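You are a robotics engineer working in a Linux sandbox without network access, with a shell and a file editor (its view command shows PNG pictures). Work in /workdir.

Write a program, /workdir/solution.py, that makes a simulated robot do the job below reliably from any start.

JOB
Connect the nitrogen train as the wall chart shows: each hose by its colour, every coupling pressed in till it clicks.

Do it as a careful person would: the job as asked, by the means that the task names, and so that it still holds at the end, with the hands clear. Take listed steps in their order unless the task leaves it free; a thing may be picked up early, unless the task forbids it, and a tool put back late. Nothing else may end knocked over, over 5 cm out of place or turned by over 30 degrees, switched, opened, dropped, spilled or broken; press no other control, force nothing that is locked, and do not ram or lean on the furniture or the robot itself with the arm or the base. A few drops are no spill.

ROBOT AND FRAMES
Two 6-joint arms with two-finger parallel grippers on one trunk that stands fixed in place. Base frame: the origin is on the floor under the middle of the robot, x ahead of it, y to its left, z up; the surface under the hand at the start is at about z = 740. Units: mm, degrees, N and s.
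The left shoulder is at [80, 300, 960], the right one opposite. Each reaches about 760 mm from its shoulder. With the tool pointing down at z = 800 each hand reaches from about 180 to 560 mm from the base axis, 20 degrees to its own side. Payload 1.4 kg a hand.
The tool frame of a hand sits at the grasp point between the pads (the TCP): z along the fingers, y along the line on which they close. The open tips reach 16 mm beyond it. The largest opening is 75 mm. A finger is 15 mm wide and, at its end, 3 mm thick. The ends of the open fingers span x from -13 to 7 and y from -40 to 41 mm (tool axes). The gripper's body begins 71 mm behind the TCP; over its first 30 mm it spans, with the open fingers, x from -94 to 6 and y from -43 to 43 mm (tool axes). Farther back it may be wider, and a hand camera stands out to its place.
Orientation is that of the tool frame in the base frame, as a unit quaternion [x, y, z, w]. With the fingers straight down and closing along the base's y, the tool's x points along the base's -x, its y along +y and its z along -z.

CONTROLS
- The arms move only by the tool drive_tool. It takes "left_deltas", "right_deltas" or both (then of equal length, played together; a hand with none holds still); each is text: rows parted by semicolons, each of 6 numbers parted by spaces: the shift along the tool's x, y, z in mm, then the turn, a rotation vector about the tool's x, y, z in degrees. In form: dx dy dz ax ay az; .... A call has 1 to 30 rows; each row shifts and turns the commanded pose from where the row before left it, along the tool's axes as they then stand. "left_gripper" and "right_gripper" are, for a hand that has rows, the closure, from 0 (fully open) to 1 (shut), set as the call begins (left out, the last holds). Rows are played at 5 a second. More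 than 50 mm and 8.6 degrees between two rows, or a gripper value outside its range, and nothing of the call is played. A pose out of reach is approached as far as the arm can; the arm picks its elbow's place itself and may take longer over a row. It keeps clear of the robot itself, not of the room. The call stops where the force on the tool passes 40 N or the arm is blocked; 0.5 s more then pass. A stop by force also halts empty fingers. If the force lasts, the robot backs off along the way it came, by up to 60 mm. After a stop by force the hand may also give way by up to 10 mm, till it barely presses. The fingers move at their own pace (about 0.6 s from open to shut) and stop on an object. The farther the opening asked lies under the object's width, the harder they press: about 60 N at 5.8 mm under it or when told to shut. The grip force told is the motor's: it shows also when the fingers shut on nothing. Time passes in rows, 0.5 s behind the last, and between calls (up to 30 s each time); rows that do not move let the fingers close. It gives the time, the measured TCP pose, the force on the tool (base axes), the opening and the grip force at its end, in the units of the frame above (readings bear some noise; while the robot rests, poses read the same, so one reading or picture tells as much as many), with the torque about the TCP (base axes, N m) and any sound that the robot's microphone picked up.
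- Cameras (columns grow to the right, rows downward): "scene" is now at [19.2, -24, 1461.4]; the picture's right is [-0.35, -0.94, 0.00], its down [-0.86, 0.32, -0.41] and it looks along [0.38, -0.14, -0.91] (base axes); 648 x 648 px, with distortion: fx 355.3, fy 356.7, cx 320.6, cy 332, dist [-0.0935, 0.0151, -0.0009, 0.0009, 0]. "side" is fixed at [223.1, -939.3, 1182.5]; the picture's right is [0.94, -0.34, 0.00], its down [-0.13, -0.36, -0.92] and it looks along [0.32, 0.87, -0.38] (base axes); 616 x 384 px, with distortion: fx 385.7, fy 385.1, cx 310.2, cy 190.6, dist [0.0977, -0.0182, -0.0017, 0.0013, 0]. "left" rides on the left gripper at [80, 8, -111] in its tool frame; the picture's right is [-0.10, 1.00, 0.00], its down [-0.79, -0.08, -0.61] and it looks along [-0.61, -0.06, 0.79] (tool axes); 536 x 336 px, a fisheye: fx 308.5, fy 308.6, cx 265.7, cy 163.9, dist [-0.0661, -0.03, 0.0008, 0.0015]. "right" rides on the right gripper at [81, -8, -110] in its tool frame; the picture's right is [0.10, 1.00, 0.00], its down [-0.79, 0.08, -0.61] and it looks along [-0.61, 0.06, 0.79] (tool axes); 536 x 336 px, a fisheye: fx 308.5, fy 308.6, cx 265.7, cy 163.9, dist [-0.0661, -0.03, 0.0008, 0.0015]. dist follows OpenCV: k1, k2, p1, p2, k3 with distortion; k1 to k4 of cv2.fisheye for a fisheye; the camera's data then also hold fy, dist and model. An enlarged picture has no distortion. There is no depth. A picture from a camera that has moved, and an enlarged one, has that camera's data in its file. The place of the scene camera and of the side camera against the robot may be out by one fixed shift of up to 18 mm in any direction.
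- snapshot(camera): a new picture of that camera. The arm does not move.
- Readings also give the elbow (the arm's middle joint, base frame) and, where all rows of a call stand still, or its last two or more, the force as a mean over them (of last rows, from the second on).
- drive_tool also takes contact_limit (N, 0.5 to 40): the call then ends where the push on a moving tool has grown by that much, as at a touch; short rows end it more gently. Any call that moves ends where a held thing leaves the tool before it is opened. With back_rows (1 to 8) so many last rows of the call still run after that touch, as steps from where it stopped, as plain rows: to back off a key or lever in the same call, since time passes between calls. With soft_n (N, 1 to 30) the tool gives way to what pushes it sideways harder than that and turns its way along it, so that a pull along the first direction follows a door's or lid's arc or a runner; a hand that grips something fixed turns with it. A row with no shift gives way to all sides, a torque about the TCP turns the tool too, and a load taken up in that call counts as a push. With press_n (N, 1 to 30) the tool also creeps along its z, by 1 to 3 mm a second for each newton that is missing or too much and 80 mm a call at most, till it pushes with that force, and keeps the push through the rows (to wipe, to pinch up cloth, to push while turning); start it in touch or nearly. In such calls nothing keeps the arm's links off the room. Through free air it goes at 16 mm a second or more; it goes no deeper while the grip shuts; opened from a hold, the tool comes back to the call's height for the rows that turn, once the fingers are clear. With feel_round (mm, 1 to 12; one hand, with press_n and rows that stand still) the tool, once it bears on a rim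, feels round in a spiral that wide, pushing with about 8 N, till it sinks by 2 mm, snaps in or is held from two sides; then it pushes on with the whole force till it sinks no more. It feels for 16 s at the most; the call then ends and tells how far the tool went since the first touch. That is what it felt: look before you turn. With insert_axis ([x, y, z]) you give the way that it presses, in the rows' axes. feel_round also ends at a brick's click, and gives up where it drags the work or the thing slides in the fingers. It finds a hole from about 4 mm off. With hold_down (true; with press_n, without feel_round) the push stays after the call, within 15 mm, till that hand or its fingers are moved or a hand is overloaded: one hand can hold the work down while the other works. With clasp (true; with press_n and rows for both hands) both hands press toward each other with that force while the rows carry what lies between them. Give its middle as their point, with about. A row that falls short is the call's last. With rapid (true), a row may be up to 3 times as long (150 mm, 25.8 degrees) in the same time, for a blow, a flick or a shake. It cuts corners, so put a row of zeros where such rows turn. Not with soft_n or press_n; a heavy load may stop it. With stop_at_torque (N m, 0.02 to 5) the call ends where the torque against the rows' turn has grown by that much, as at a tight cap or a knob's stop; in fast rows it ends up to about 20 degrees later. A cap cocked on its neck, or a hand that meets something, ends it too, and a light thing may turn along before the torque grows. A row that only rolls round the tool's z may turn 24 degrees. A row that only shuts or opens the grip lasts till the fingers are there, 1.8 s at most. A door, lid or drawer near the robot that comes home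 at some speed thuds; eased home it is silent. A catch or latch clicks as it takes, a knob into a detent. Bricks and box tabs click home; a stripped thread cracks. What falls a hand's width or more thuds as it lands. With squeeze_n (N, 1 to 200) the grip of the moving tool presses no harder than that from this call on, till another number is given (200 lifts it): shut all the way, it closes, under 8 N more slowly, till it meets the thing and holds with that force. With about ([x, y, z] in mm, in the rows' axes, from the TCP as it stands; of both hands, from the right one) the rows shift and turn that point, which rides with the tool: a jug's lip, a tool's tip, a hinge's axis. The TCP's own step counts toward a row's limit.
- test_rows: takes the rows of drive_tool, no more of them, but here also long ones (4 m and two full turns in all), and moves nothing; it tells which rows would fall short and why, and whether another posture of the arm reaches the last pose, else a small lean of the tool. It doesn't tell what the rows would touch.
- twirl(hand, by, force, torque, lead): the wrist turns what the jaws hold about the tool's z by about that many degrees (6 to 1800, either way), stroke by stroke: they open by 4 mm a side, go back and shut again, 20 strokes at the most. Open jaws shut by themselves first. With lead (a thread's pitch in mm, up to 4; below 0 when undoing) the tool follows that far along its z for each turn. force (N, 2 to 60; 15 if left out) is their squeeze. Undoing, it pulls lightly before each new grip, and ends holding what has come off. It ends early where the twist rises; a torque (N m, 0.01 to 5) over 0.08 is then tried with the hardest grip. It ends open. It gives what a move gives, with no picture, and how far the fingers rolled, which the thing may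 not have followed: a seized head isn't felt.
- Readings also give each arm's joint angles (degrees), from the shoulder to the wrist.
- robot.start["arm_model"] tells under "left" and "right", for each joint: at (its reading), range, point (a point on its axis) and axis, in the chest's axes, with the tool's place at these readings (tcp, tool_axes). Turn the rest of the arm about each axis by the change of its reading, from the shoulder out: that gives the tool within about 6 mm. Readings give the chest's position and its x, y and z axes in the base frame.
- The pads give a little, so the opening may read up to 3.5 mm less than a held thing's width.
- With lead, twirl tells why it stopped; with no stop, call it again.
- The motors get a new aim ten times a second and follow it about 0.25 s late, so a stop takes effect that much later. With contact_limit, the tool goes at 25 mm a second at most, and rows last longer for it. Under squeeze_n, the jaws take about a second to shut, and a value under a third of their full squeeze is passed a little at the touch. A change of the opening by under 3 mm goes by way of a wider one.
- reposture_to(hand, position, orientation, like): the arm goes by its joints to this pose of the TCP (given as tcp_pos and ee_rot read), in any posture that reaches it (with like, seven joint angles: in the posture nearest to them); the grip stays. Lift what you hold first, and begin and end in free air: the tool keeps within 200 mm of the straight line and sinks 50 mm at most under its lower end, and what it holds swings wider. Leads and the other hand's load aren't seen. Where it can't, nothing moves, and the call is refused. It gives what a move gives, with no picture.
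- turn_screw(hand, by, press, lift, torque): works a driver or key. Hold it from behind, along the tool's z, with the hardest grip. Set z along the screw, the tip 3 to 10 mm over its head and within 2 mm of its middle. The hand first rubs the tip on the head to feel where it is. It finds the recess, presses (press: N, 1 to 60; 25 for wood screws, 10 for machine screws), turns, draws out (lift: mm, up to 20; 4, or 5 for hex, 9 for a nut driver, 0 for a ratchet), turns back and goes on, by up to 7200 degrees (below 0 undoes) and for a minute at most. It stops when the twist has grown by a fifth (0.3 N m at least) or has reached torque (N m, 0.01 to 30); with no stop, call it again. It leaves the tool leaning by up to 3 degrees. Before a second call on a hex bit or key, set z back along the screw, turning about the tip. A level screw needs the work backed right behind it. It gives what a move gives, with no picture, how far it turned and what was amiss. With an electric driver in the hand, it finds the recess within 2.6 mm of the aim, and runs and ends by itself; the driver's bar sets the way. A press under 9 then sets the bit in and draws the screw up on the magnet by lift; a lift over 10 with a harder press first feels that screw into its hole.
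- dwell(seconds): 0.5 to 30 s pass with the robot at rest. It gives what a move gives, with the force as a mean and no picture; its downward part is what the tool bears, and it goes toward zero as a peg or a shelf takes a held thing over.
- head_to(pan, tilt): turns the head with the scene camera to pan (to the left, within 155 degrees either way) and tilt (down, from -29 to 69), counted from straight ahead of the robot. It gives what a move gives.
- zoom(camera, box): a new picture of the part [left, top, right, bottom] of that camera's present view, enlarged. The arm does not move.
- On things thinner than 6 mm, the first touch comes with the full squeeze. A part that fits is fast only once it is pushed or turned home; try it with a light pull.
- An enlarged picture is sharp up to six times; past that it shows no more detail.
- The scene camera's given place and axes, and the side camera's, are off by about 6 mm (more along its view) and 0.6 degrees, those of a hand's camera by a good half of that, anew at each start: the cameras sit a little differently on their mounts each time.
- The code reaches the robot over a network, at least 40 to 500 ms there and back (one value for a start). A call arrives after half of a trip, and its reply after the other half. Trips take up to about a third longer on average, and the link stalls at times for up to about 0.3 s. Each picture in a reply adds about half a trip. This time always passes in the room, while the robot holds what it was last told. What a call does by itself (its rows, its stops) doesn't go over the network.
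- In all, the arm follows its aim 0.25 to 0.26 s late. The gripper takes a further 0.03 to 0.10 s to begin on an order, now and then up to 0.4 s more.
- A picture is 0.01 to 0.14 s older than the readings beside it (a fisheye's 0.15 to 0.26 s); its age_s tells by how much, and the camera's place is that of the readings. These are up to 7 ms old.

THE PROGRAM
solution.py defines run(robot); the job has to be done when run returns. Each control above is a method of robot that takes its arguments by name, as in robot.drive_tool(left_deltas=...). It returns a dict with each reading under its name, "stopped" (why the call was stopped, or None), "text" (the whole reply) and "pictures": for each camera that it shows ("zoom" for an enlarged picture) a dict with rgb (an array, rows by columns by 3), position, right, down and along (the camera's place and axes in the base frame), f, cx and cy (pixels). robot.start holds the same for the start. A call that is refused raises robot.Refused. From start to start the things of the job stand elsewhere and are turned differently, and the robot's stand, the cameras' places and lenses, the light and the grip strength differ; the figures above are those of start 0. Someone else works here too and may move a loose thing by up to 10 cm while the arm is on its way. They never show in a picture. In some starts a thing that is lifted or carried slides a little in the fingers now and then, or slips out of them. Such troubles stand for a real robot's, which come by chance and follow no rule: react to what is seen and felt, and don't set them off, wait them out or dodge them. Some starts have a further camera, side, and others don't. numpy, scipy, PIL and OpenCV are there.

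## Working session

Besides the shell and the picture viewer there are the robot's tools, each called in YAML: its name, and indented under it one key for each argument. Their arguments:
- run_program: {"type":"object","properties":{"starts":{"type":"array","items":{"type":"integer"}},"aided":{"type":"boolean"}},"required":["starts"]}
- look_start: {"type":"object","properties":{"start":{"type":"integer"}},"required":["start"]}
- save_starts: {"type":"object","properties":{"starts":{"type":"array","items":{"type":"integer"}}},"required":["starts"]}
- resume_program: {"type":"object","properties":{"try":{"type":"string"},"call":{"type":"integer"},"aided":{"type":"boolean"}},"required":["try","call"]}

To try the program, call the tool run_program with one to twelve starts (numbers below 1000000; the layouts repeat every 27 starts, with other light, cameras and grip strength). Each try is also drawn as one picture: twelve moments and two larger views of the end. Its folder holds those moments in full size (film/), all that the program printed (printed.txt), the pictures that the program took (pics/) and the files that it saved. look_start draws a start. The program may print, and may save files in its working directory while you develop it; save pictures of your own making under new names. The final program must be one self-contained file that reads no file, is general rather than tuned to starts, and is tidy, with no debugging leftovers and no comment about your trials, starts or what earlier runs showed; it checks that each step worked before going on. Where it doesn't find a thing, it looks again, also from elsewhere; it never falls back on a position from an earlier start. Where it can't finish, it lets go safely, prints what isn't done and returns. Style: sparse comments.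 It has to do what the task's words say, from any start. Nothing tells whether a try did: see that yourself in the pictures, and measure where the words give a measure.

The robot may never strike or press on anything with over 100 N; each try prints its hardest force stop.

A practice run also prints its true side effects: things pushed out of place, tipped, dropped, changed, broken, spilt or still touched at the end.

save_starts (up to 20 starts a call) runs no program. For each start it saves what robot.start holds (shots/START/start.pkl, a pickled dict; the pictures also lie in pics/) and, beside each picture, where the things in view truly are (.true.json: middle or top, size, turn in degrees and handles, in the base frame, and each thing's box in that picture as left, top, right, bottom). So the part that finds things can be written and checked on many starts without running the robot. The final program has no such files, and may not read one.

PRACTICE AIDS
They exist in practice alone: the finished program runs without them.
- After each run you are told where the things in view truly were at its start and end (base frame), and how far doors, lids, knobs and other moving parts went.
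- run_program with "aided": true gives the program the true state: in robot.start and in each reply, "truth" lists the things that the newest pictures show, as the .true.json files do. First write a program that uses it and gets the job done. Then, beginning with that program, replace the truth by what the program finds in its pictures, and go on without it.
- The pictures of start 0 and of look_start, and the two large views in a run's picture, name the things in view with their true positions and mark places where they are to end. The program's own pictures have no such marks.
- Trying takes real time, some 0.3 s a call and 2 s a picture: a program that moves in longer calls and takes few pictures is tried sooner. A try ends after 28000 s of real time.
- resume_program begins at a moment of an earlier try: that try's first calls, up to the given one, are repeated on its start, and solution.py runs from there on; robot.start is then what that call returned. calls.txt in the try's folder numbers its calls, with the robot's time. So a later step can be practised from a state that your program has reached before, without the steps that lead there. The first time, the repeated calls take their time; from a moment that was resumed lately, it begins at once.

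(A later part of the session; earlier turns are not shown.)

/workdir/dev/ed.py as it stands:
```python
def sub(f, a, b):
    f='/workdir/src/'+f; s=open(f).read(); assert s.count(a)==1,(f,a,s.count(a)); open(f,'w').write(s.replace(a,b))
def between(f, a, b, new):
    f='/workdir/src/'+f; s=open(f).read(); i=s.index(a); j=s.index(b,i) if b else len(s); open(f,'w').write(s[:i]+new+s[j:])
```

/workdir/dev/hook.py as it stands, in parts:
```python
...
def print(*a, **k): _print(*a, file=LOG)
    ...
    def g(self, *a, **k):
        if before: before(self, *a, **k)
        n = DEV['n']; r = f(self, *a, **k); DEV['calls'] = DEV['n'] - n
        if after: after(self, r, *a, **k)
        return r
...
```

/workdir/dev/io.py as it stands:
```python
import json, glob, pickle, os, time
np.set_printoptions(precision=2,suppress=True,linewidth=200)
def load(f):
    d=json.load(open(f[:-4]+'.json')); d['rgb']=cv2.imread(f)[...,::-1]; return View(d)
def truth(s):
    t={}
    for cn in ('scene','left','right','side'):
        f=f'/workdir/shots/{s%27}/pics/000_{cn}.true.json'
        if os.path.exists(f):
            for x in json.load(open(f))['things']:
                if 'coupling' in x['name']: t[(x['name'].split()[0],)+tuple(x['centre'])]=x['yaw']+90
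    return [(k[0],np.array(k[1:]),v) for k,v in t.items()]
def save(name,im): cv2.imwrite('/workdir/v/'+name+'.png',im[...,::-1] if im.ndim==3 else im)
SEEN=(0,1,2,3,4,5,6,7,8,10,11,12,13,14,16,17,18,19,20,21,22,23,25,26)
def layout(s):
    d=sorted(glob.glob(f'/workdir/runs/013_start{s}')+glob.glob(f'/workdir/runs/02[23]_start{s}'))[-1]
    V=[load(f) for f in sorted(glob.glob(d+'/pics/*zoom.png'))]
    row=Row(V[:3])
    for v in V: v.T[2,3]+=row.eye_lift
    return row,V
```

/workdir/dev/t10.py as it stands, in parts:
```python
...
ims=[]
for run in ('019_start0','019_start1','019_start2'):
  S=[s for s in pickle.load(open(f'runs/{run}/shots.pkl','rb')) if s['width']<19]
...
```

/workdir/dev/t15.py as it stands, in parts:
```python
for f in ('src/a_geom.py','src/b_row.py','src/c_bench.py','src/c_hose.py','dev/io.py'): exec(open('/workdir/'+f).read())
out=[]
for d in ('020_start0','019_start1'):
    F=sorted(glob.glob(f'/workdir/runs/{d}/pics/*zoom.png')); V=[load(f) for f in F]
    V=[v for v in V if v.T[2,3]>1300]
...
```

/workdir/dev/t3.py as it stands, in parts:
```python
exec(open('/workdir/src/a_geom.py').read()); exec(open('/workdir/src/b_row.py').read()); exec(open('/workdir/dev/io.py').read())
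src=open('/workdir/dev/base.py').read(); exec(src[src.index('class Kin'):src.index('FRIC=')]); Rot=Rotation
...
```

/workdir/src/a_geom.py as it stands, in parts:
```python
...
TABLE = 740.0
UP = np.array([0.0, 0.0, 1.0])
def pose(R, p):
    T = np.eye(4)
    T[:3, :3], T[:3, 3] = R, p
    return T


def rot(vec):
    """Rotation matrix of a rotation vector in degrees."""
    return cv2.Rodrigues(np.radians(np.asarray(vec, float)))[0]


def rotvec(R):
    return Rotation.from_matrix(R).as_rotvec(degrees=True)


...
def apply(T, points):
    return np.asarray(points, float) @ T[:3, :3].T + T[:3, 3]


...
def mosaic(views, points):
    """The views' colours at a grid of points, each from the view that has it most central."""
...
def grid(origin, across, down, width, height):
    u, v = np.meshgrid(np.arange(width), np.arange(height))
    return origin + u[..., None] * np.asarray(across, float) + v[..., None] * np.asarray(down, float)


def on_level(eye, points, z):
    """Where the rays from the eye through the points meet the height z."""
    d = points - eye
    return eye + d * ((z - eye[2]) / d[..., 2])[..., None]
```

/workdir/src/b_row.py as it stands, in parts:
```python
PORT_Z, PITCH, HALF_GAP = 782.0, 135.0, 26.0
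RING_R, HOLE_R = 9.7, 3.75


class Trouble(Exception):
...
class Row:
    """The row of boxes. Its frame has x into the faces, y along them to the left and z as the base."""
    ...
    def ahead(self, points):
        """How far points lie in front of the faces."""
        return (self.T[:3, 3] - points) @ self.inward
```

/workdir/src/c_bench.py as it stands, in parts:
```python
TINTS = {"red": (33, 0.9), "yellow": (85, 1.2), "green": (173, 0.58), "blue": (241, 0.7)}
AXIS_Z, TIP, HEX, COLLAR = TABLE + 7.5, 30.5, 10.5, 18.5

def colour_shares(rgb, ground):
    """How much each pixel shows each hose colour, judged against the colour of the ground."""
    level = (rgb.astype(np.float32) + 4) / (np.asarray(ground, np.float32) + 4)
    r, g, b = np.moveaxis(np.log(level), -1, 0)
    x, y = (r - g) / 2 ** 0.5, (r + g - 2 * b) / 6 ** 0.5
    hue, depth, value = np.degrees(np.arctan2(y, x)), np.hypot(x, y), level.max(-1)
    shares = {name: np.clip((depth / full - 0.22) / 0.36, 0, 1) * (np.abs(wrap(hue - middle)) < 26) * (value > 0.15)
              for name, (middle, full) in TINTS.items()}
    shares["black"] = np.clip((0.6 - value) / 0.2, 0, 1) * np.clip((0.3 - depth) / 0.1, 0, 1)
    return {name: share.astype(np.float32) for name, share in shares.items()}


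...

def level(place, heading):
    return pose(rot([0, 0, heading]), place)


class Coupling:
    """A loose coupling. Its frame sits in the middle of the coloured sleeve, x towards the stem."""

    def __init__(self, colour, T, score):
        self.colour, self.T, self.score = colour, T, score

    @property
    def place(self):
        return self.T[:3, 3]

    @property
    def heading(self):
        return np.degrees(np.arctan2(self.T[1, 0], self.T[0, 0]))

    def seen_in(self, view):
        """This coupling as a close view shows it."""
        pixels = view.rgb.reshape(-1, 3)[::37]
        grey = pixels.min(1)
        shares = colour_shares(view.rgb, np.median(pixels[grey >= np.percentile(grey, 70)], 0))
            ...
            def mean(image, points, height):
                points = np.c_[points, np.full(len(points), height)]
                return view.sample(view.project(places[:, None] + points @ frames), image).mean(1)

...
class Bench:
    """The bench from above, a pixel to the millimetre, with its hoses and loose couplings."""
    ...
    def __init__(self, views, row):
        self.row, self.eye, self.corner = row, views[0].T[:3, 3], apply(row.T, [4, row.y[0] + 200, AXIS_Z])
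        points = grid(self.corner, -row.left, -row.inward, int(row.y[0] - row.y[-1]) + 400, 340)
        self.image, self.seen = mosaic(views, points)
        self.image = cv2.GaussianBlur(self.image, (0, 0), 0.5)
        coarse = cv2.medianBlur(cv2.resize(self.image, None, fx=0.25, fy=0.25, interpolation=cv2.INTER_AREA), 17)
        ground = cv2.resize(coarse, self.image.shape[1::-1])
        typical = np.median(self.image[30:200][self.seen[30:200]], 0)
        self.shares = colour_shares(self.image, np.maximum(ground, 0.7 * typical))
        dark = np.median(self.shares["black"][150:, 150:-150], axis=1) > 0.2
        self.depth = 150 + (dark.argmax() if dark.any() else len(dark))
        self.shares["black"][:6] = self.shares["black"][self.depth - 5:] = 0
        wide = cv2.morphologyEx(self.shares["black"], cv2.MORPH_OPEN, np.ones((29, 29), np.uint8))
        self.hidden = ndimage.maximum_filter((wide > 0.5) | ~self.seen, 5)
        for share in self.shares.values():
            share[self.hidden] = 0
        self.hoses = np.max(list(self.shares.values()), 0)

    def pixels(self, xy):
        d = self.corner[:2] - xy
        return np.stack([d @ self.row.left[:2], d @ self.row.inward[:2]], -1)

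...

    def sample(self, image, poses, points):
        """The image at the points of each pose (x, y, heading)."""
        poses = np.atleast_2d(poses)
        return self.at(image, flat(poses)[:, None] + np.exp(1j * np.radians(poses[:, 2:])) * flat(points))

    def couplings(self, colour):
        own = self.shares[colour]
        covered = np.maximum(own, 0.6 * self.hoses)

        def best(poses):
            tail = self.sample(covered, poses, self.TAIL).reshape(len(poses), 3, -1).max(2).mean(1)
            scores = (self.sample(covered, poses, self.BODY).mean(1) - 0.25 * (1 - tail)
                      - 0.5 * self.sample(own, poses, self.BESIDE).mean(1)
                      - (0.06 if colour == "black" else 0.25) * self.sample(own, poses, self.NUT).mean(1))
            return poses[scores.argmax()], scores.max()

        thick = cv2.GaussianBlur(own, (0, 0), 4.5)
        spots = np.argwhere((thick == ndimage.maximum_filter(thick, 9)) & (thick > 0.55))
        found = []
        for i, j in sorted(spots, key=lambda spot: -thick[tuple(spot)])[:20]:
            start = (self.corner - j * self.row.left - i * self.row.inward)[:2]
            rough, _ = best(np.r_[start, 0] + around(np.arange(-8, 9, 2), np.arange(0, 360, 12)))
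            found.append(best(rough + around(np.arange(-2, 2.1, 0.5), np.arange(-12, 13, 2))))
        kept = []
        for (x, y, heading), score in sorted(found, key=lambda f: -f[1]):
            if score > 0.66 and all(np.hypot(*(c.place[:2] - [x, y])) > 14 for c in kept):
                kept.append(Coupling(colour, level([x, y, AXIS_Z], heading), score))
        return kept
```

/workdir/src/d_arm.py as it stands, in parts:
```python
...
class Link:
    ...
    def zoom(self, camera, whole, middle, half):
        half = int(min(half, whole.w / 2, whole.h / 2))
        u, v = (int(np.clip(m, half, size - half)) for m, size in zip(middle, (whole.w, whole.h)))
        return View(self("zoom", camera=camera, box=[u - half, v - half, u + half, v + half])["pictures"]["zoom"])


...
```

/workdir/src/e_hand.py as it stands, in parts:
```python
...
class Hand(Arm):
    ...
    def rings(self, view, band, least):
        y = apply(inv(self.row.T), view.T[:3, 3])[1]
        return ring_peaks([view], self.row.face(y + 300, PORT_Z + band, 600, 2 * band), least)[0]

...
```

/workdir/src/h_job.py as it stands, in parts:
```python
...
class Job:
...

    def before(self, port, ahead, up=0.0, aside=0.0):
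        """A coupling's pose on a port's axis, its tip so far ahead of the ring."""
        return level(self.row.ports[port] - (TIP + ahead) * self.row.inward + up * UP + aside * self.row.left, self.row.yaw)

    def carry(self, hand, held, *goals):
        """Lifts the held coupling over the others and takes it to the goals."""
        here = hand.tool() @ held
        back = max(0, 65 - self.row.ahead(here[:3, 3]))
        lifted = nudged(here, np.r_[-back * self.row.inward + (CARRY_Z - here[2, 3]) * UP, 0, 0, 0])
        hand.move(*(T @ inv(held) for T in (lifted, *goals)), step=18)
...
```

View /workdir/v/a.png

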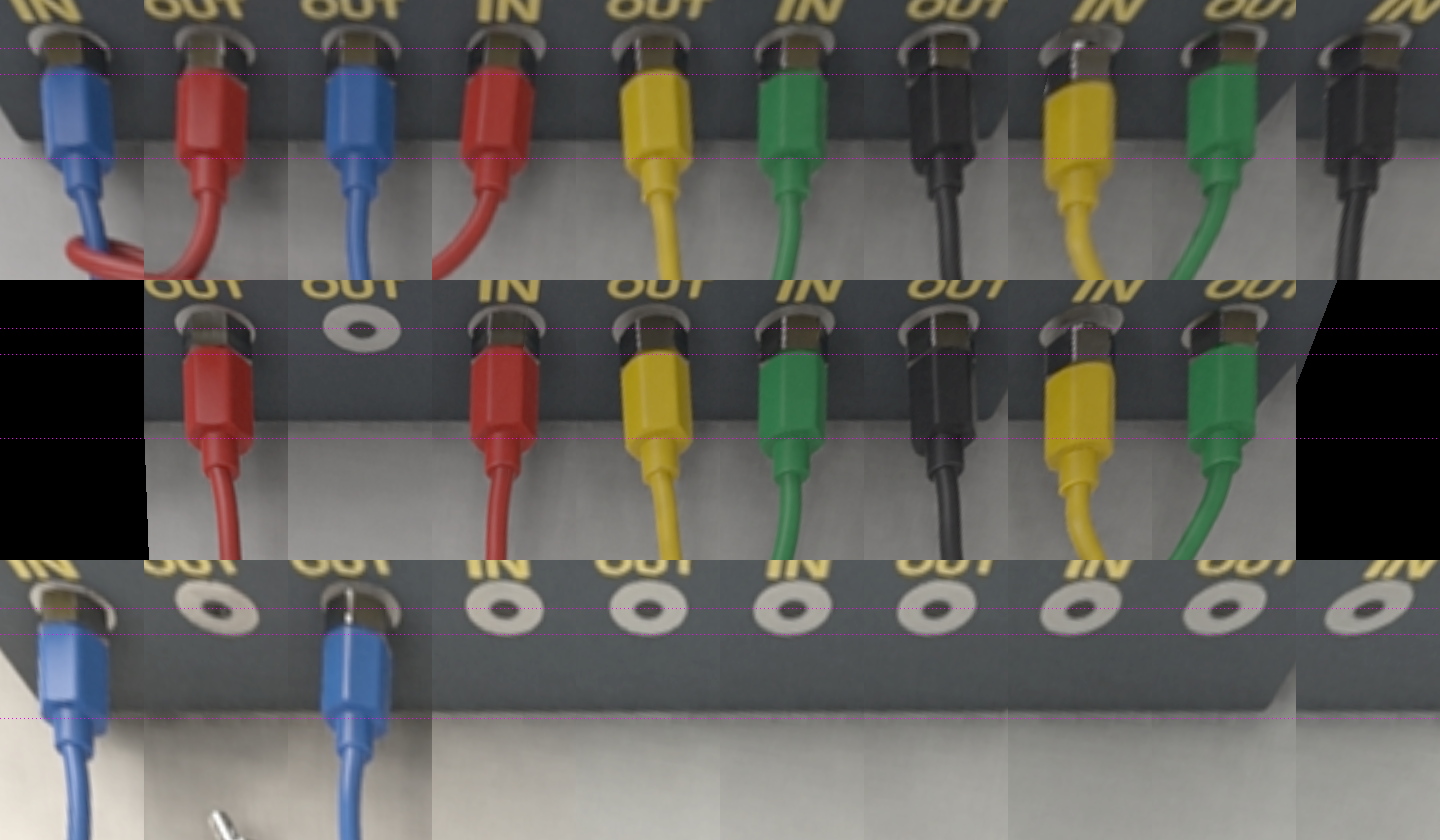

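```bash
cd /workdir; cp -r src dev/src_v1; python3 - <<'EOF'
exec(open('/workdir/dev/ed.py').read())
sub('c_bench.py','shares["black"] = np.clip((0.6 - value) / 0.2, 0, 1)','shares["black"] = np.clip((0.72 - value) / 0.27, 0, 1)')
sub('c_bench.py','AXIS_Z, TIP, HEX, COLLAR = TABLE + 7.5, 30.5, 10.5, 18.5','AXIS_Z, TIP, HEX, COLLAR, SEATED = TABLE + 7.5, 30.5, 10.5, 18.5, 12.0')
sub('c_bench.py','''    """A loose coupling. Its frame sits in the middle of the coloured sleeve, x towards the stem."""

    def __init__(self, colour, T, score):
        self.colour, self.T, self.score = colour, T, score
''','''    """A coupling, loose or in a port. Its frame sits in the middle of the coloured sleeve, x towards the stem."""

    def __init__(self, colour, T, score, port=None):
        self.colour, self.T, self.score, self.port = colour, T, score, port
''')
sub('c_bench.py','''def level(place, heading):
    return pose(rot([0, 0, heading]), place)


''','')
sub('a_geom.py','''def rotvec(R):''','''def level(place, heading):
    return pose(rot([0, 0, heading]), place)


def raised(T, height):
    return pose(T[:3, :3], T[:3, 3] + height * UP)


def shift(x, y=0.0, z=0.0):
    return pose(np.eye(3), [x, y, z])


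def flat(points):
    """Points as x + iy."""
    return points[..., 0] + 1j * points[..., 1]


def lifted(points, z):
    return np.stack(np.broadcast_arrays(points.real, points.imag, z), -1)


def rotvec(R):''')
sub('c_bench.py','''        self.row, self.eye, self.corner = row, views[0].T[:3, 3], apply(row.T, [4, row.y[0] + 200, AXIS_Z])
''','''        self.views, self.row, self.eye = views, row, views[0].T[:3, 3]
        self.corner = apply(row.T, [4, row.y[0] + 200, AXIS_Z])
''')
sub('c_bench.py','''        typical = np.median(self.image[30:200][self.seen[30:200]], 0)
        self.shares = colour_shares(self.image, np.maximum(ground, 0.7 * typical))''','''        self.ground = np.median(self.image[30:200][self.seen[30:200]], 0)
        self.shares = colour_shares(self.image, np.maximum(ground, 0.7 * self.ground))''')
between('c_bench.py','    def pixels(self, xy):','    def sample(self, image','''    def pixels(self, points):
        """Columns and rows of points given as x + iy."""
        d = (flat(self.corner) - points) / flat(self.row.inward)
        return np.stack([d.imag, d.real], -1).astype(np.float32)

    def at(self, image, points):
        uv = self.pixels(points).reshape(len(points), -1, 2)
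        return cv2.remap(image, uv, None, cv2.INTER_LINEAR, borderMode=cv2.BORDER_REPLICATE).reshape(points.shape)

    def apparent(self, points):
        """Where points that may lie higher appear on the bench."""
        return flat(on_level(self.eye, points, AXIS_Z))

''')
sub('c_bench.py','(thick > 0.55))','(thick > 0.45))')
sub('c_bench.py','if score > 0.66 and all','if score > 0.5 and all')
s=open('/workdir/src/c_bench.py').read()
s+='''
    def in_port(self, port, colour):
        """The coupling of this colour that sticks in a port, or None."""
        row, place = self.row, self.row.ports[port]
        corner = place + 17 * row.left - 12 * row.inward
        image = mosaic(self.views, grid(corner, -row.left / 2, -row.inward / 2, 69, 100))[0]
        share = colour_shares(image, self.ground)[colour]
        if colour == "black":
            grey = image.mean(2, dtype=np.float32)
            beside = np.minimum(grey[:, :9].mean(1), grey[:, -9:].mean(1))
            share = np.clip((0.9 - grey / beside[:, None]) / 0.35, 0, 1)
        shape = np.zeros((64, 57), np.float32)
        angles = np.linspace(0, 6.3, 24)[:, None]
        rim = np.cos(angles) * row.left + np.sin(angles) * UP
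        for length, radius in ((TIP + HEX - SEATED, 8.2), (TIP + COLLAR - SEATED, 5), (70, 3)):
            points = np.vstack([place - ahead * row.inward + radius * rim for ahead in (0, length)])
            uv = 2 * (corner - on_level(self.eye, points, PORT_Z)) @ np.c_[row.left, row.inward] - [6, 6]
            cv2.fillConvexPoly(shape, cv2.convexHull(np.int32(8 * uv)), 1, shift=3)
        match = cv2.matchTemplate(share, cv2.GaussianBlur(shape, (0, 0), 1), cv2.TM_CCOEFF_NORMED)
        out = (match.max(1).argmax() - 6) / 2
        return Coupling(colour, row.before(port, out - SEATED), match.max(), port) if match.max() > 0.7 else None
'''
open('/workdir/src/c_bench.py','w').write(s)
sub('c_bench.py','AXIS_Z, TIP, HEX, COLLAR, SEATED = TABLE + 7.5, 30.5, 10.5, 18.5, 12.0\n','')
sub('b_row.py','RING_R, HOLE_R = 9.7, 3.75\n','RING_R, HOLE_R = 9.7, 3.75\nAXIS_Z, TIP, HEX, COLLAR, SEATED = TABLE + 7.5, 30.5, 10.5, 18.5, 12.0\n')
s=open('/workdir/src/b_row.py').read()
s+='''
    def before(self, port, ahead, up=0.0, aside=0.0):
        """A coupling's pose on a port's axis, its tip so far ahead of the ring."""
        return level(self.ports[port] - (TIP + ahead) * self.inward + up * UP + aside * self.left, self.yaw)

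    def depth(self, T):
        """How far the tip of a coupling at T reaches behind the rings."""
        return -self.ahead(apply(T, [TIP, 0, 0]))
'''
open('/workdir/src/b_row.py','w').write(s)
EOF
cat > src/c_hose.py <<'EOF'


STRIDE, HOSE_LENGTH = 5.0, 350.0


def meetings(a, b):
    """Where two lines cross: the index of the stretch on each, and the point."""
    u, v, offset = np.diff(a)[:, None], np.diff(b), b[:-1] - a[:-1, None]
    with np.errstate(all="ignore"):
        s, t = (offset / v).imag / (u / v).imag, (offset / u).imag / -(v / u).imag
    return [(i, j, a[i] + s[i, j] * u[i, 0]) for i, j in np.argwhere((s >= 0) & (s < 1) & (t >= 0) & (t < 1))]


def inside(line, points, inward):
    """How far points lie inside the loop of a line whose ends are carried on to the boxes."""
    outline = np.r_[line[0] + 300 * flat(inward), line, line[-1] + 300 * flat(inward)]
    outline = np.float32(lifted(outline, 0)[:, :2])
    return np.array([cv2.pointPolygonTest(outline, (float(p.real), float(p.imag)), True) for p in points])


class Hose:
    """A hose from the tip of its left coupling to that of its right one: line as it appears, points as it hangs."""

    LEAD = np.outer(np.arange(TIP, -COLLAR, -STRIDE), [1, 0, 0])

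    def __init__(self, bench, ends, middle, score):
        self.bench, self.colour, self.score = bench, ends[0].colour, score
        first, second = (bench.apparent(apply(end.T, self.LEAD)) for end in ends)
        line = np.r_[first, middle, second[::-1]]
        steps = np.diff(line)
        turning = np.angle(steps[1:] / steps[:-1]).sum()
        self.ends, self.line = (list(ends), line) if turning > 0 else (list(ends[::-1]), line[::-1])
        self.loose = [end for end in self.ends if end.port is None]
        self.free = np.min([self.from_end(end) + (1e3 if end.port is None else -TIP - COLLAR) for end in self.ends], 0)
        sag, reach = (36, 300) if self.loose else (17, 175)
        z = PORT_Z - sag * np.sin(np.pi / 2 * np.clip(self.free / reach, 0, 1)) ** 2
        self.points = on_level(bench.eye, lifted(self.line, AXIS_Z), z)

    def from_end(self, end):
        """The length along the hose from an end's tip to each point."""
        lengths = np.r_[0, np.cumsum(np.abs(np.diff(self.line)))]
        return lengths if end is self.ends[0] else lengths[-1] - lengths

    def frame(self, end, station):
        """The level pose on a coupling or its hose, at a station counted forward from the sleeve's middle."""
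        if station > -COLLAR:
            return end.T @ shift(station)
        near = np.abs(self.from_end(end) - TIP + station) < 11
        points = self.points[near][np.argsort(self.from_end(end)[near])]
        return level(np.r_[points.mean(0)[:2], AXIS_Z - 1], np.angle(flat(points[0] - points[-1]), deg=True))

    def showing(self, index, point):
        """How clearly this hose shows at a point of its line."""
        if min(index, len(self.line) - 2 - index) < (TIP - HEX) / STRIDE:
            return 0.45
        way = self.line[index + 1] - self.line[index]
        return self.bench.at(self.bench.shares[self.colour], point + way / abs(way) * np.arange(-2, 3)).mean()

    def crossings(self, other):
        """The indices on this line of where it lies over another hose, and of where it lies under it."""
        found = [(i, self.showing(i, point) - other.showing(j, point)) for i, j, point in meetings(self.line, other.line)]
        return [i for i, lead in found if lead > 0.2], [i for i, lead in found if lead < -0.2]

    def upper_end(self):
        """Where the hose crosses itself, the end whose part runs on top, unshaded by the other."""
        def shade(index, point):
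            way = self.line[index + 1] - self.line[index]
            return self.bench.at(self.bench.image.max(2), point + way / abs(way) * np.arange(-7, 8)).min()

        for i, j, point in meetings(self.line, self.line):
            if j > i + 3:
                return self.ends[int(shade(j, point) > shade(i, point))]
        return None


class Tracer:
    """Finds the hose of one colour by following it from its couplings."""

    def __init__(self, bench, colour):
        self.bench, self.colour = bench, colour
        others = np.max([share * (name != colour) for name, share in bench.shares.items()], 0)
        unknown = bench.hidden | (np.arange(len(others))[:, None] > bench.depth - 6) * (colour == "black")
        self.support = np.max([1.2 * cv2.GaussianBlur(bench.shares[colour], (0, 0), 2.2),
                               0.5 * cv2.GaussianBlur(others, (0, 0), 1.5), np.float32(0.5 * unknown)], 0)

    def follow(self, end, count):
        """The likeliest ways on from a coupling: their points, last directions and scores."""
        points = self.bench.apparent(apply(end.T, [[-COLLAR, 0, 0]]))[:, None]
        way, bend, score = -np.exp(1j * np.radians([end.heading])), np.zeros(1), np.zeros(1)
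        for _ in range(count):
            parent, change = (g.ravel() for g in np.meshgrid(np.arange(len(score)), [0, 1.5, -1.5, 4, -4, 9, -9]))
            bend = bend[parent] + change
            way = way[parent] * np.exp(1j * np.radians(bend))
            point = points[parent, -1] + STRIDE * way
            gain = self.bench.at(self.support, point)
            score = score[parent] + gain - (change / 12) ** 2 - (bend / 45) ** 2
            order = np.argsort(-score)
            cells = np.round(np.c_[point.real, point.imag, 8 * np.angle(way)] / np.where(gain > 0.55, 1.2, 2.5)[:, None])
            keep = order[np.sort(np.unique(cells[order] @ [1e8, 1e4, 1], return_index=True)[1])[:700]]
            points, way, bend, score = np.c_[points[parent[keep]], point[keep]], way[keep], bend[keep], score[keep]
        return points, way, score / count

    def joined(self, ends, halves):
        (a, way_a, score_a), (b, way_b, score_b) = halves
        join, bend = (b[:, -1] - a[:, -1, None]) / way_a[:, None], np.angle(-way_b / way_a[:, None])
        misfit = ((join.real - 22) / 14) ** 2 + ((join.imag - join.real * bend / 2) / 2.5) ** 2 + (bend / 0.5) ** 2
        scores = (score_a[:, None] + score_b - misfit / a.shape[1]) / 2
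        i, j = np.unravel_index(scores.argmax(), scores.shape)
        return Hose(self.bench, ends, np.r_[a[i], b[j, ::-1]], scores[i, j])

    def hose(self, seated):
        """The hose with these couplings in ports, or None. An end that is out of sight has the score 0."""
        taken = [self.bench.apparent(end.place) for end in seated]
        found = [end for end in self.bench.couplings(self.colour) if all(abs(flat(end.place) - p) > 20 for p in taken)]
        ends = seated + found[:2 * (2 - len(seated))]
        halves = [self.follow(end, int(HOSE_LENGTH / 2 / STRIDE) - 2) for end in ends]
        hoses = [self.joined((ends[i], ends[j]), (halves[i], halves[j]))
                 for i, j in combinations(range(len(ends)), 2) if i == 0 or not seated]
        best = max(hoses, key=lambda hose: hose.score + 0.5 * sum(end.score for end in hose.ends), default=None)
        if len(seated) == 2 or best and best.score > 0.35:
            return best
        if not ends or ends[0].score < 0.7:
            return None
        points, way, score = (part[0] for part in self.follow(ends[0], int(HOSE_LENGTH / STRIDE)))
        unseen = Coupling(self.colour, level(lifted(points[-1] + COLLAR * way, AXIS_Z), np.angle(way, deg=True)), 0)
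        return Hose(self.bench, (ends[0], unseen), points[:-1], score)
EOF
cat > dev/t13.py <<'EOF'
for f in ('src/a_geom.py','src/b_row.py','src/c_bench.py','src/c_hose.py','dev/io.py'): exec(open('/workdir/'+f).read())
ims=[]
def show(tag,B,seated):
    t=time.time(); H=[Tracer(B,k).hose([c for c in seated if c.colour==k]) for k in B.shares]; t=time.time()-t; im=B.image.copy()
    for h in H:
        uv=B.pixels(h.line); cv2.polylines(im,[np.int32(uv*16)],False,(255,255,255),1,cv2.LINE_AA,4); cv2.circle(im,tuple(map(int,uv[0])),4,(255,0,255),-1)
        if h.upper_end(): cv2.circle(im,tuple(map(int,B.pixels(flat(h.upper_end().place)))),12,(0,255,255),1)
    X=[(a.colour[:3],b.colour[:3],*[list(map(int,x)) for x in a.crossings(b)]) for a,b in combinations(H,2) if any(a.crossings(b))]
    print(tag,'t%.1f'%t,' '.join('%.2f/%.2f'%(h.score,min(e.score for e in h.ends)) for h in H),X)
    cv2.putText(im,str(tag),(140,330),0,0.8,(255,255,0),2); return im[:,110:-110]
for s in SEEN:
    row,V=layout(s); B=Bench(V[-3:],row); im=show(s,B,[])
    assert not any(B.in_port(p,k) for p in range(10) for k in B.shares)
    if s in (4,7,8,14): ims.append(im)
W={"blue": (0, 2), "red": (1, 3), "yellow": (4, 7), "green": (5, 8), "black": (6, 9)}
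for d in ('020_start0','019_start1','019_start2'):
    V=[v for v in [load(f) for f in sorted(glob.glob(f'/workdir/runs/{d}/pics/*zoom.png'))] if v.T[2,3]>1300]
    row=Row(V[:3])
    for v in V: v.T[2,3]+=row.eye_lift
    for k in range(6,len(V)-2,3):
        B=Bench(V[k:k+3],row); S=[c for col in W for p in W[col] if (c:=B.in_port(p,col))]
        print('    ',' '.join('%d:%.1f/%.2f'%(c.port,row.depth(c.T),c.score) for c in S))
        im=show(d[:3]+d[-1]+':%d'%(k//3),B,S)
        if (d[2]=='0' and k//3 in (2,4,6,8,10,11,13,14)) or (d[2]!='0' and k>=len(V)-6): ims.append(im)
ims=[cv2.resize(i,None,fx=0.7,fy=0.7,interpolation=cv2.INTER_AREA) for i in ims]; ims+=[ims[0]*0]*(-len(ims)%3)
save('a',np.vstack([np.hstack(ims[i:i+3]) for i in range(0,len(ims),3)]))
EOF
python3 dev/t13.py
```

```text
0 t1.2 0.85/0.97 0.88/0.99 0.84/0.98 0.69/0.99 0.99/0.89 []
1 t1.2 0.84/0.87 0.86/0.96 0.84/0.96 0.87/0.95 0.94/0.92 [('gre', 'blu', [51], [20])]
2 t1.3 0.86/0.98 0.86/0.96 0.80/0.93 0.83/0.89 0.82/0.93 [('gre', 'blu', [53], [21])]
3 t1.2 0.89/0.95 0.86/0.98 0.84/0.96 0.83/0.91 0.94/0.90 [('red', 'blu', [43, 60], [])]
4 t1.1 0.87/0.94 0.86/0.95 0.60/0.98 0.85/0.98 0.94/0.92 [('gre', 'blu', [18], [42])]
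5 t1.2 0.91/0.90 0.88/0.92 0.86/0.89 0.89/0.96 0.93/0.91 [('yel', 'gre', [25, 57], [])]
6 t1.4 0.88/0.94 0.76/0.98 0.85/0.88 0.90/0.96 0.84/0.94 [('yel', 'bla', [58, 72], []), ('gre', 'blu', [], [7, 26])]
7 t1.2 0.89/0.98 0.69/0.98 0.84/0.98 0.87/0.98 0.78/0.95 [('yel', 'bla', [66], [])]
8 t1.1 0.88/0.99 0.74/0.96 0.86/0.98 0.87/0.89 0.93/0.90 []
10 t1.2 0.87/0.96 0.66/0.92 0.90/0.99 0.88/0.97 1.02/0.87 [('yel', 'gre', [], [10, 28])]
11 t1.1 0.86/0.93 0.84/0.97 0.85/0.94 0.87/0.96 0.94/0.90 []
12 t1.1 0.86/0.97 0.86/0.97 0.65/0.99 0.89/0.99 0.75/0.83 [('yel', 'bla', [25, 47, 53, 65], [])]
13 t1.0 0.83/0.91 0.86/0.97 0.80/0.98 0.84/0.96 0.93/0.89 [('yel', 'gre', [11, 28], [])]
14 t1.0 0.81/0.97 0.63/0.98 0.82/0.96 0.84/0.97 0.99/0.74 [('red', 'blu', [], [48, 71])]
16 t1.1 0.87/0.92 0.87/0.98 0.86/0.99 0.87/0.98 0.98/0.86 []
17 t1.1 0.87/0.85 0.80/0.92 0.82/0.89 0.87/0.97 0.73/0.89 [('yel', 'gre', [25], [49])]
18 t1.2 0.88/0.97 0.86/0.98 0.82/0.98 0.86/0.98 0.90/0.96 [('yel', 'bla', [60], [52]), ('gre', 'blu', [31], [22])]
19 t1.1 0.86/0.86 0.80/0.97 0.85/0.98 0.86/0.97 0.69/0.93 [('yel', 'bla', [46], [59])]
20 t1.1 0.85/0.93 0.82/0.94 0.87/0.98 0.84/0.95 0.85/0.90 [('yel', 'gre', [30], [18])]
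21 t1.0 0.83/0.99 0.86/0.96 0.84/0.98 0.88/0.98 0.93/0.92 []
22 t1.0 0.81/0.95 0.83/0.95 0.81/0.96 0.87/0.97 0.89/0.90 [('yel', 'gre', [31], [22]), ('yel', 'bla', [48], [63])]
23 t1.1 0.90/0.95 0.83/0.96 0.82/0.97 0.86/0.96 0.96/0.91 [('yel', 'gre', [47], [17])]
25 t1.1 0.84/0.95 0.83/0.97 0.86/0.98 0.88/0.96 0.90/0.94 [('red', 'blu', [], [43, 67])]
26 t1.1 0.67/0.98 0.88/0.95 0.75/0.98 0.86/0.97 0.92/0.90 [('yel', 'gre', [18, 52], [])]
     4:14.5/0.97
0200:2 t0.8 0.84/0.97 0.81/0.97 0.82/0.97 0.67/0.99 1.00/0.90 [('yel', 'gre', [43], [])]
     4:14.5/0.96 7:14.5/0.95
0200:3 t0.9 0.84/0.97 0.80/0.95 0.84/0.93 0.67/0.99 1.00/0.90 [('yel', 'gre', [20], [])]
     4:14.5/0.95 7:14.5/0.95 6:13.5/0.84
0200:4 t0.7 0.85/0.97 0.80/0.95 0.84/0.93 0.67/0.99 0.87/0.84 [('yel', 'gre', [21], []), ('yel', 'bla', [], [43])]
     4:14.5/0.95 7:14.5/0.95 6:14.0/0.82 9:13.5/0.78
0200:5 t0.8 0.85/0.97 0.77/0.95 0.85/0.93 0.66/0.99 0.79/0.78 [('yel', 'gre', [20], []), ('yel', 'bla', [], [55])]
     4:13.5/0.93 7:11.0/0.97 6:13.0/0.83 9:13.5/0.78
0200:6 t0.7 0.84/0.97 0.82/0.93 0.84/0.79 0.67/0.99 0.77/0.78 [('yel', 'gre', [26, 55], []), ('yel', 'bla', [61], []), ('gre', 'bla', [73], [])]
     3:14.0/0.96 4:13.5/0.93 7:11.0/0.97 6:13.0/0.84 9:13.5/0.78
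0200:7 t0.7 0.85/0.96 0.83/0.93 0.83/0.79 0.62/0.92 0.76/0.78 [('red', 'blu', [27, 35], []), ('yel', 'gre', [27, 56], []), ('gre', 'bla', [73], [])]
     1:14.5/0.96 3:14.5/0.96 4:13.5/0.93 7:11.0/0.97 6:13.0/0.84 9:13.5/0.78
0200:8 t0.7 0.81/0.96 0.83/0.93 0.83/0.79 0.68/0.81 0.77/0.78 [('red', 'blu', [43, 44], []), ('yel', 'gre', [27, 56], []), ('gre', 'bla', [73], [])]
     1:14.5/0.95 3:14.5/0.95 4:13.5/0.93 7:11.0/0.97 6:13.0/0.84 9:13.5/0.78
0200:9 t0.9 0.80/0.95 0.83/0.93 0.83/0.79 0.79/0.80 0.77/0.78 [('red', 'blu', [43, 44], []), ('yel', 'gre', [26, 56], []), ('yel', 'bla', [], [62]), ('gre', 'bla', [73], [])]
     1:14.5/0.95 3:14.5/0.96 4:13.0/0.92 7:10.5/0.98 8:15.0/0.95 6:13.5/0.81 9:13.5/0.78
0200:10 t0.9 0.80/0.95 0.81/0.92 0.74/0.95 0.80/0.81 0.78/0.78 [('red', 'blu', [43, 44], []), ('yel', 'gre', [31, 49], [59]), ('gre', 'bla', [54], [])]
     1:14.5/0.95 3:14.5/0.95 4:13.5/0.93 7:10.5/0.98 8:15.0/0.95 6:13.5/0.81 9:13.5/0.78
0200:11 t0.9 0.80/0.95 0.79/0.93 0.73/0.95 0.81/0.80 0.78/0.78 [('red', 'blu', [43, 44], []), ('yel', 'gre', [34, 49], [58]), ('gre', 'bla', [54], [])]
     1:14.5/0.95 3:14.5/0.95 4:13.5/0.93 7:10.5/0.97 5:13.0/0.98 8:15.0/0.95 6:13.5/0.79 9:13.5/0.79
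0200:12 t0.8 0.80/0.95 0.79/0.93 0.70/0.95 0.80/0.81 0.78/0.79 [('red', 'blu', [43, 44], []), ('yel', 'gre', [34, 49], [58]), ('gre', 'bla', [54], [])]
     0:15.0/0.90 1:13.5/0.96 3:15.0/0.87 4:13.5/0.93 7:10.5/0.98 5:13.0/0.98 8:15.0/0.95 6:13.5/0.79 9:13.5/0.78
0200:13 t0.8 0.46/0.87 0.79/0.93 0.68/0.95 0.80/0.90 0.78/0.78 [('yel', 'gre', [34, 49], [58]), ('gre', 'bla', [54], [])]
     0:14.5/0.90 2:13.5/0.94 1:13.0/0.97 3:15.0/0.88 4:13.5/0.93 7:10.5/0.97 5:13.0/0.98 8:15.0/0.95 6:13.5/0.79 9:13.5/0.79
0200:14 t0.8 0.43/0.88 0.80/0.93 0.67/0.95 0.73/0.90 0.78/0.79 [('red', 'blu', [], [37, 40, 51]), ('yel', 'gre', [33, 49], [58]), ('gre', 'bla', [54], [])]
     0:15.0/0.95
0191:2 t1.0 0.75/0.86 0.85/0.96 0.79/0.98 0.82/0.95 0.95/0.92 [('red', 'gre', [], [47, 60]), ('red', 'blu', [], [30, 59]), ('gre', 'blu', [40], [31])]
     0:15.0/0.95 2:14.0/0.96
0191:3 t0.9 0.74/0.86 0.86/0.96 0.80/0.98 0.74/0.95 0.95/0.92 [('red', 'gre', [], [45, 64]), ('red', 'blu', [25], [62]), ('gre', 'blu', [41], [30])]
     0:15.0/0.96 2:14.0/0.96
0191:4 t0.9 0.75/0.86 0.86/0.96 0.80/0.98 0.74/0.96 0.93/0.92 [('red', 'gre', [], [45, 64]), ('red', 'blu', [25], [62]), ('gre', 'blu', [41], [30])]
     0:15.0/0.96 2:14.0/0.96
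0191:5 t0.8 0.75/0.86 0.86/0.96 0.80/0.98 0.75/0.96 0.95/0.92 [('red', 'gre', [], [45, 64]), ('red', 'blu', [25], [62]), ('gre', 'blu', [41], [30])]
     0:15.0/0.96 2:14.0/0.96
0191:6 t0.9 0.75/0.86 0.85/0.96 0.80/0.98 0.75/0.96 0.95/0.92 [('red', 'gre', [], [45, 64]), ('red', 'blu', [25], [62]), ('gre', 'blu', [41], [30])]
     0:15.0/0.96 2:14.0/0.96
0191:7 t0.9 0.75/0.86 0.85/0.96 0.80/0.98 0.74/0.96 0.95/0.92 [('red', 'gre', [], [45, 64]), ('red', 'blu', [25], [62]), ('gre', 'blu', [41], [30])]
     0:14.5/0.96
0192:2 t1.0 0.82/0.98 0.86/0.95 0.76/0.94 0.83/0.95 0.84/0.93 [('red', 'blu', [], [17, 68]), ('gre', 'blu', [42], [31])]
     0:14.5/0.96 2:8.0/0.93
0192:3 t1.0 0.80/0.95 0.87/0.95 0.77/0.94 0.74/0.93 0.84/0.93 [('red', 'blu', [], [15, 72]), ('gre', 'blu', [43], [33])]
     0:14.5/0.96 2:8.0/0.93
0192:4 t1.0 0.80/0.95 0.86/0.95 0.79/0.94 0.74/0.93 0.84/0.93 [('red', 'blu', [], [15, 73]), ('gre', 'blu', [43], [33])]
     0:14.5/0.96 2:8.0/0.93
0192:5 t1.0 0.80/0.95 0.86/0.95 0.77/0.94 0.74/0.93 0.84/0.93 [('red', 'blu', [], [15, 73]), ('gre', 'blu', [43], [33])]
     0:14.5/0.96 2:8.0/0.93
0192:6 t1.1 0.80/0.95 0.86/0.95 0.78/0.94 0.74/0.93 0.84/0.93 [('red', 'blu', [], [15, 73]), ('gre', 'blu', [43], [33])]
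     0:14.5/0.96 2:8.0/0.93
0192:7 t1.0 0.81/0.95 0.86/0.95 0.79/0.93 0.74/0.93 0.84/0.93 [('red', 'blu', [], [15, 73]), ('gre', 'blu', [43], [33])]
```

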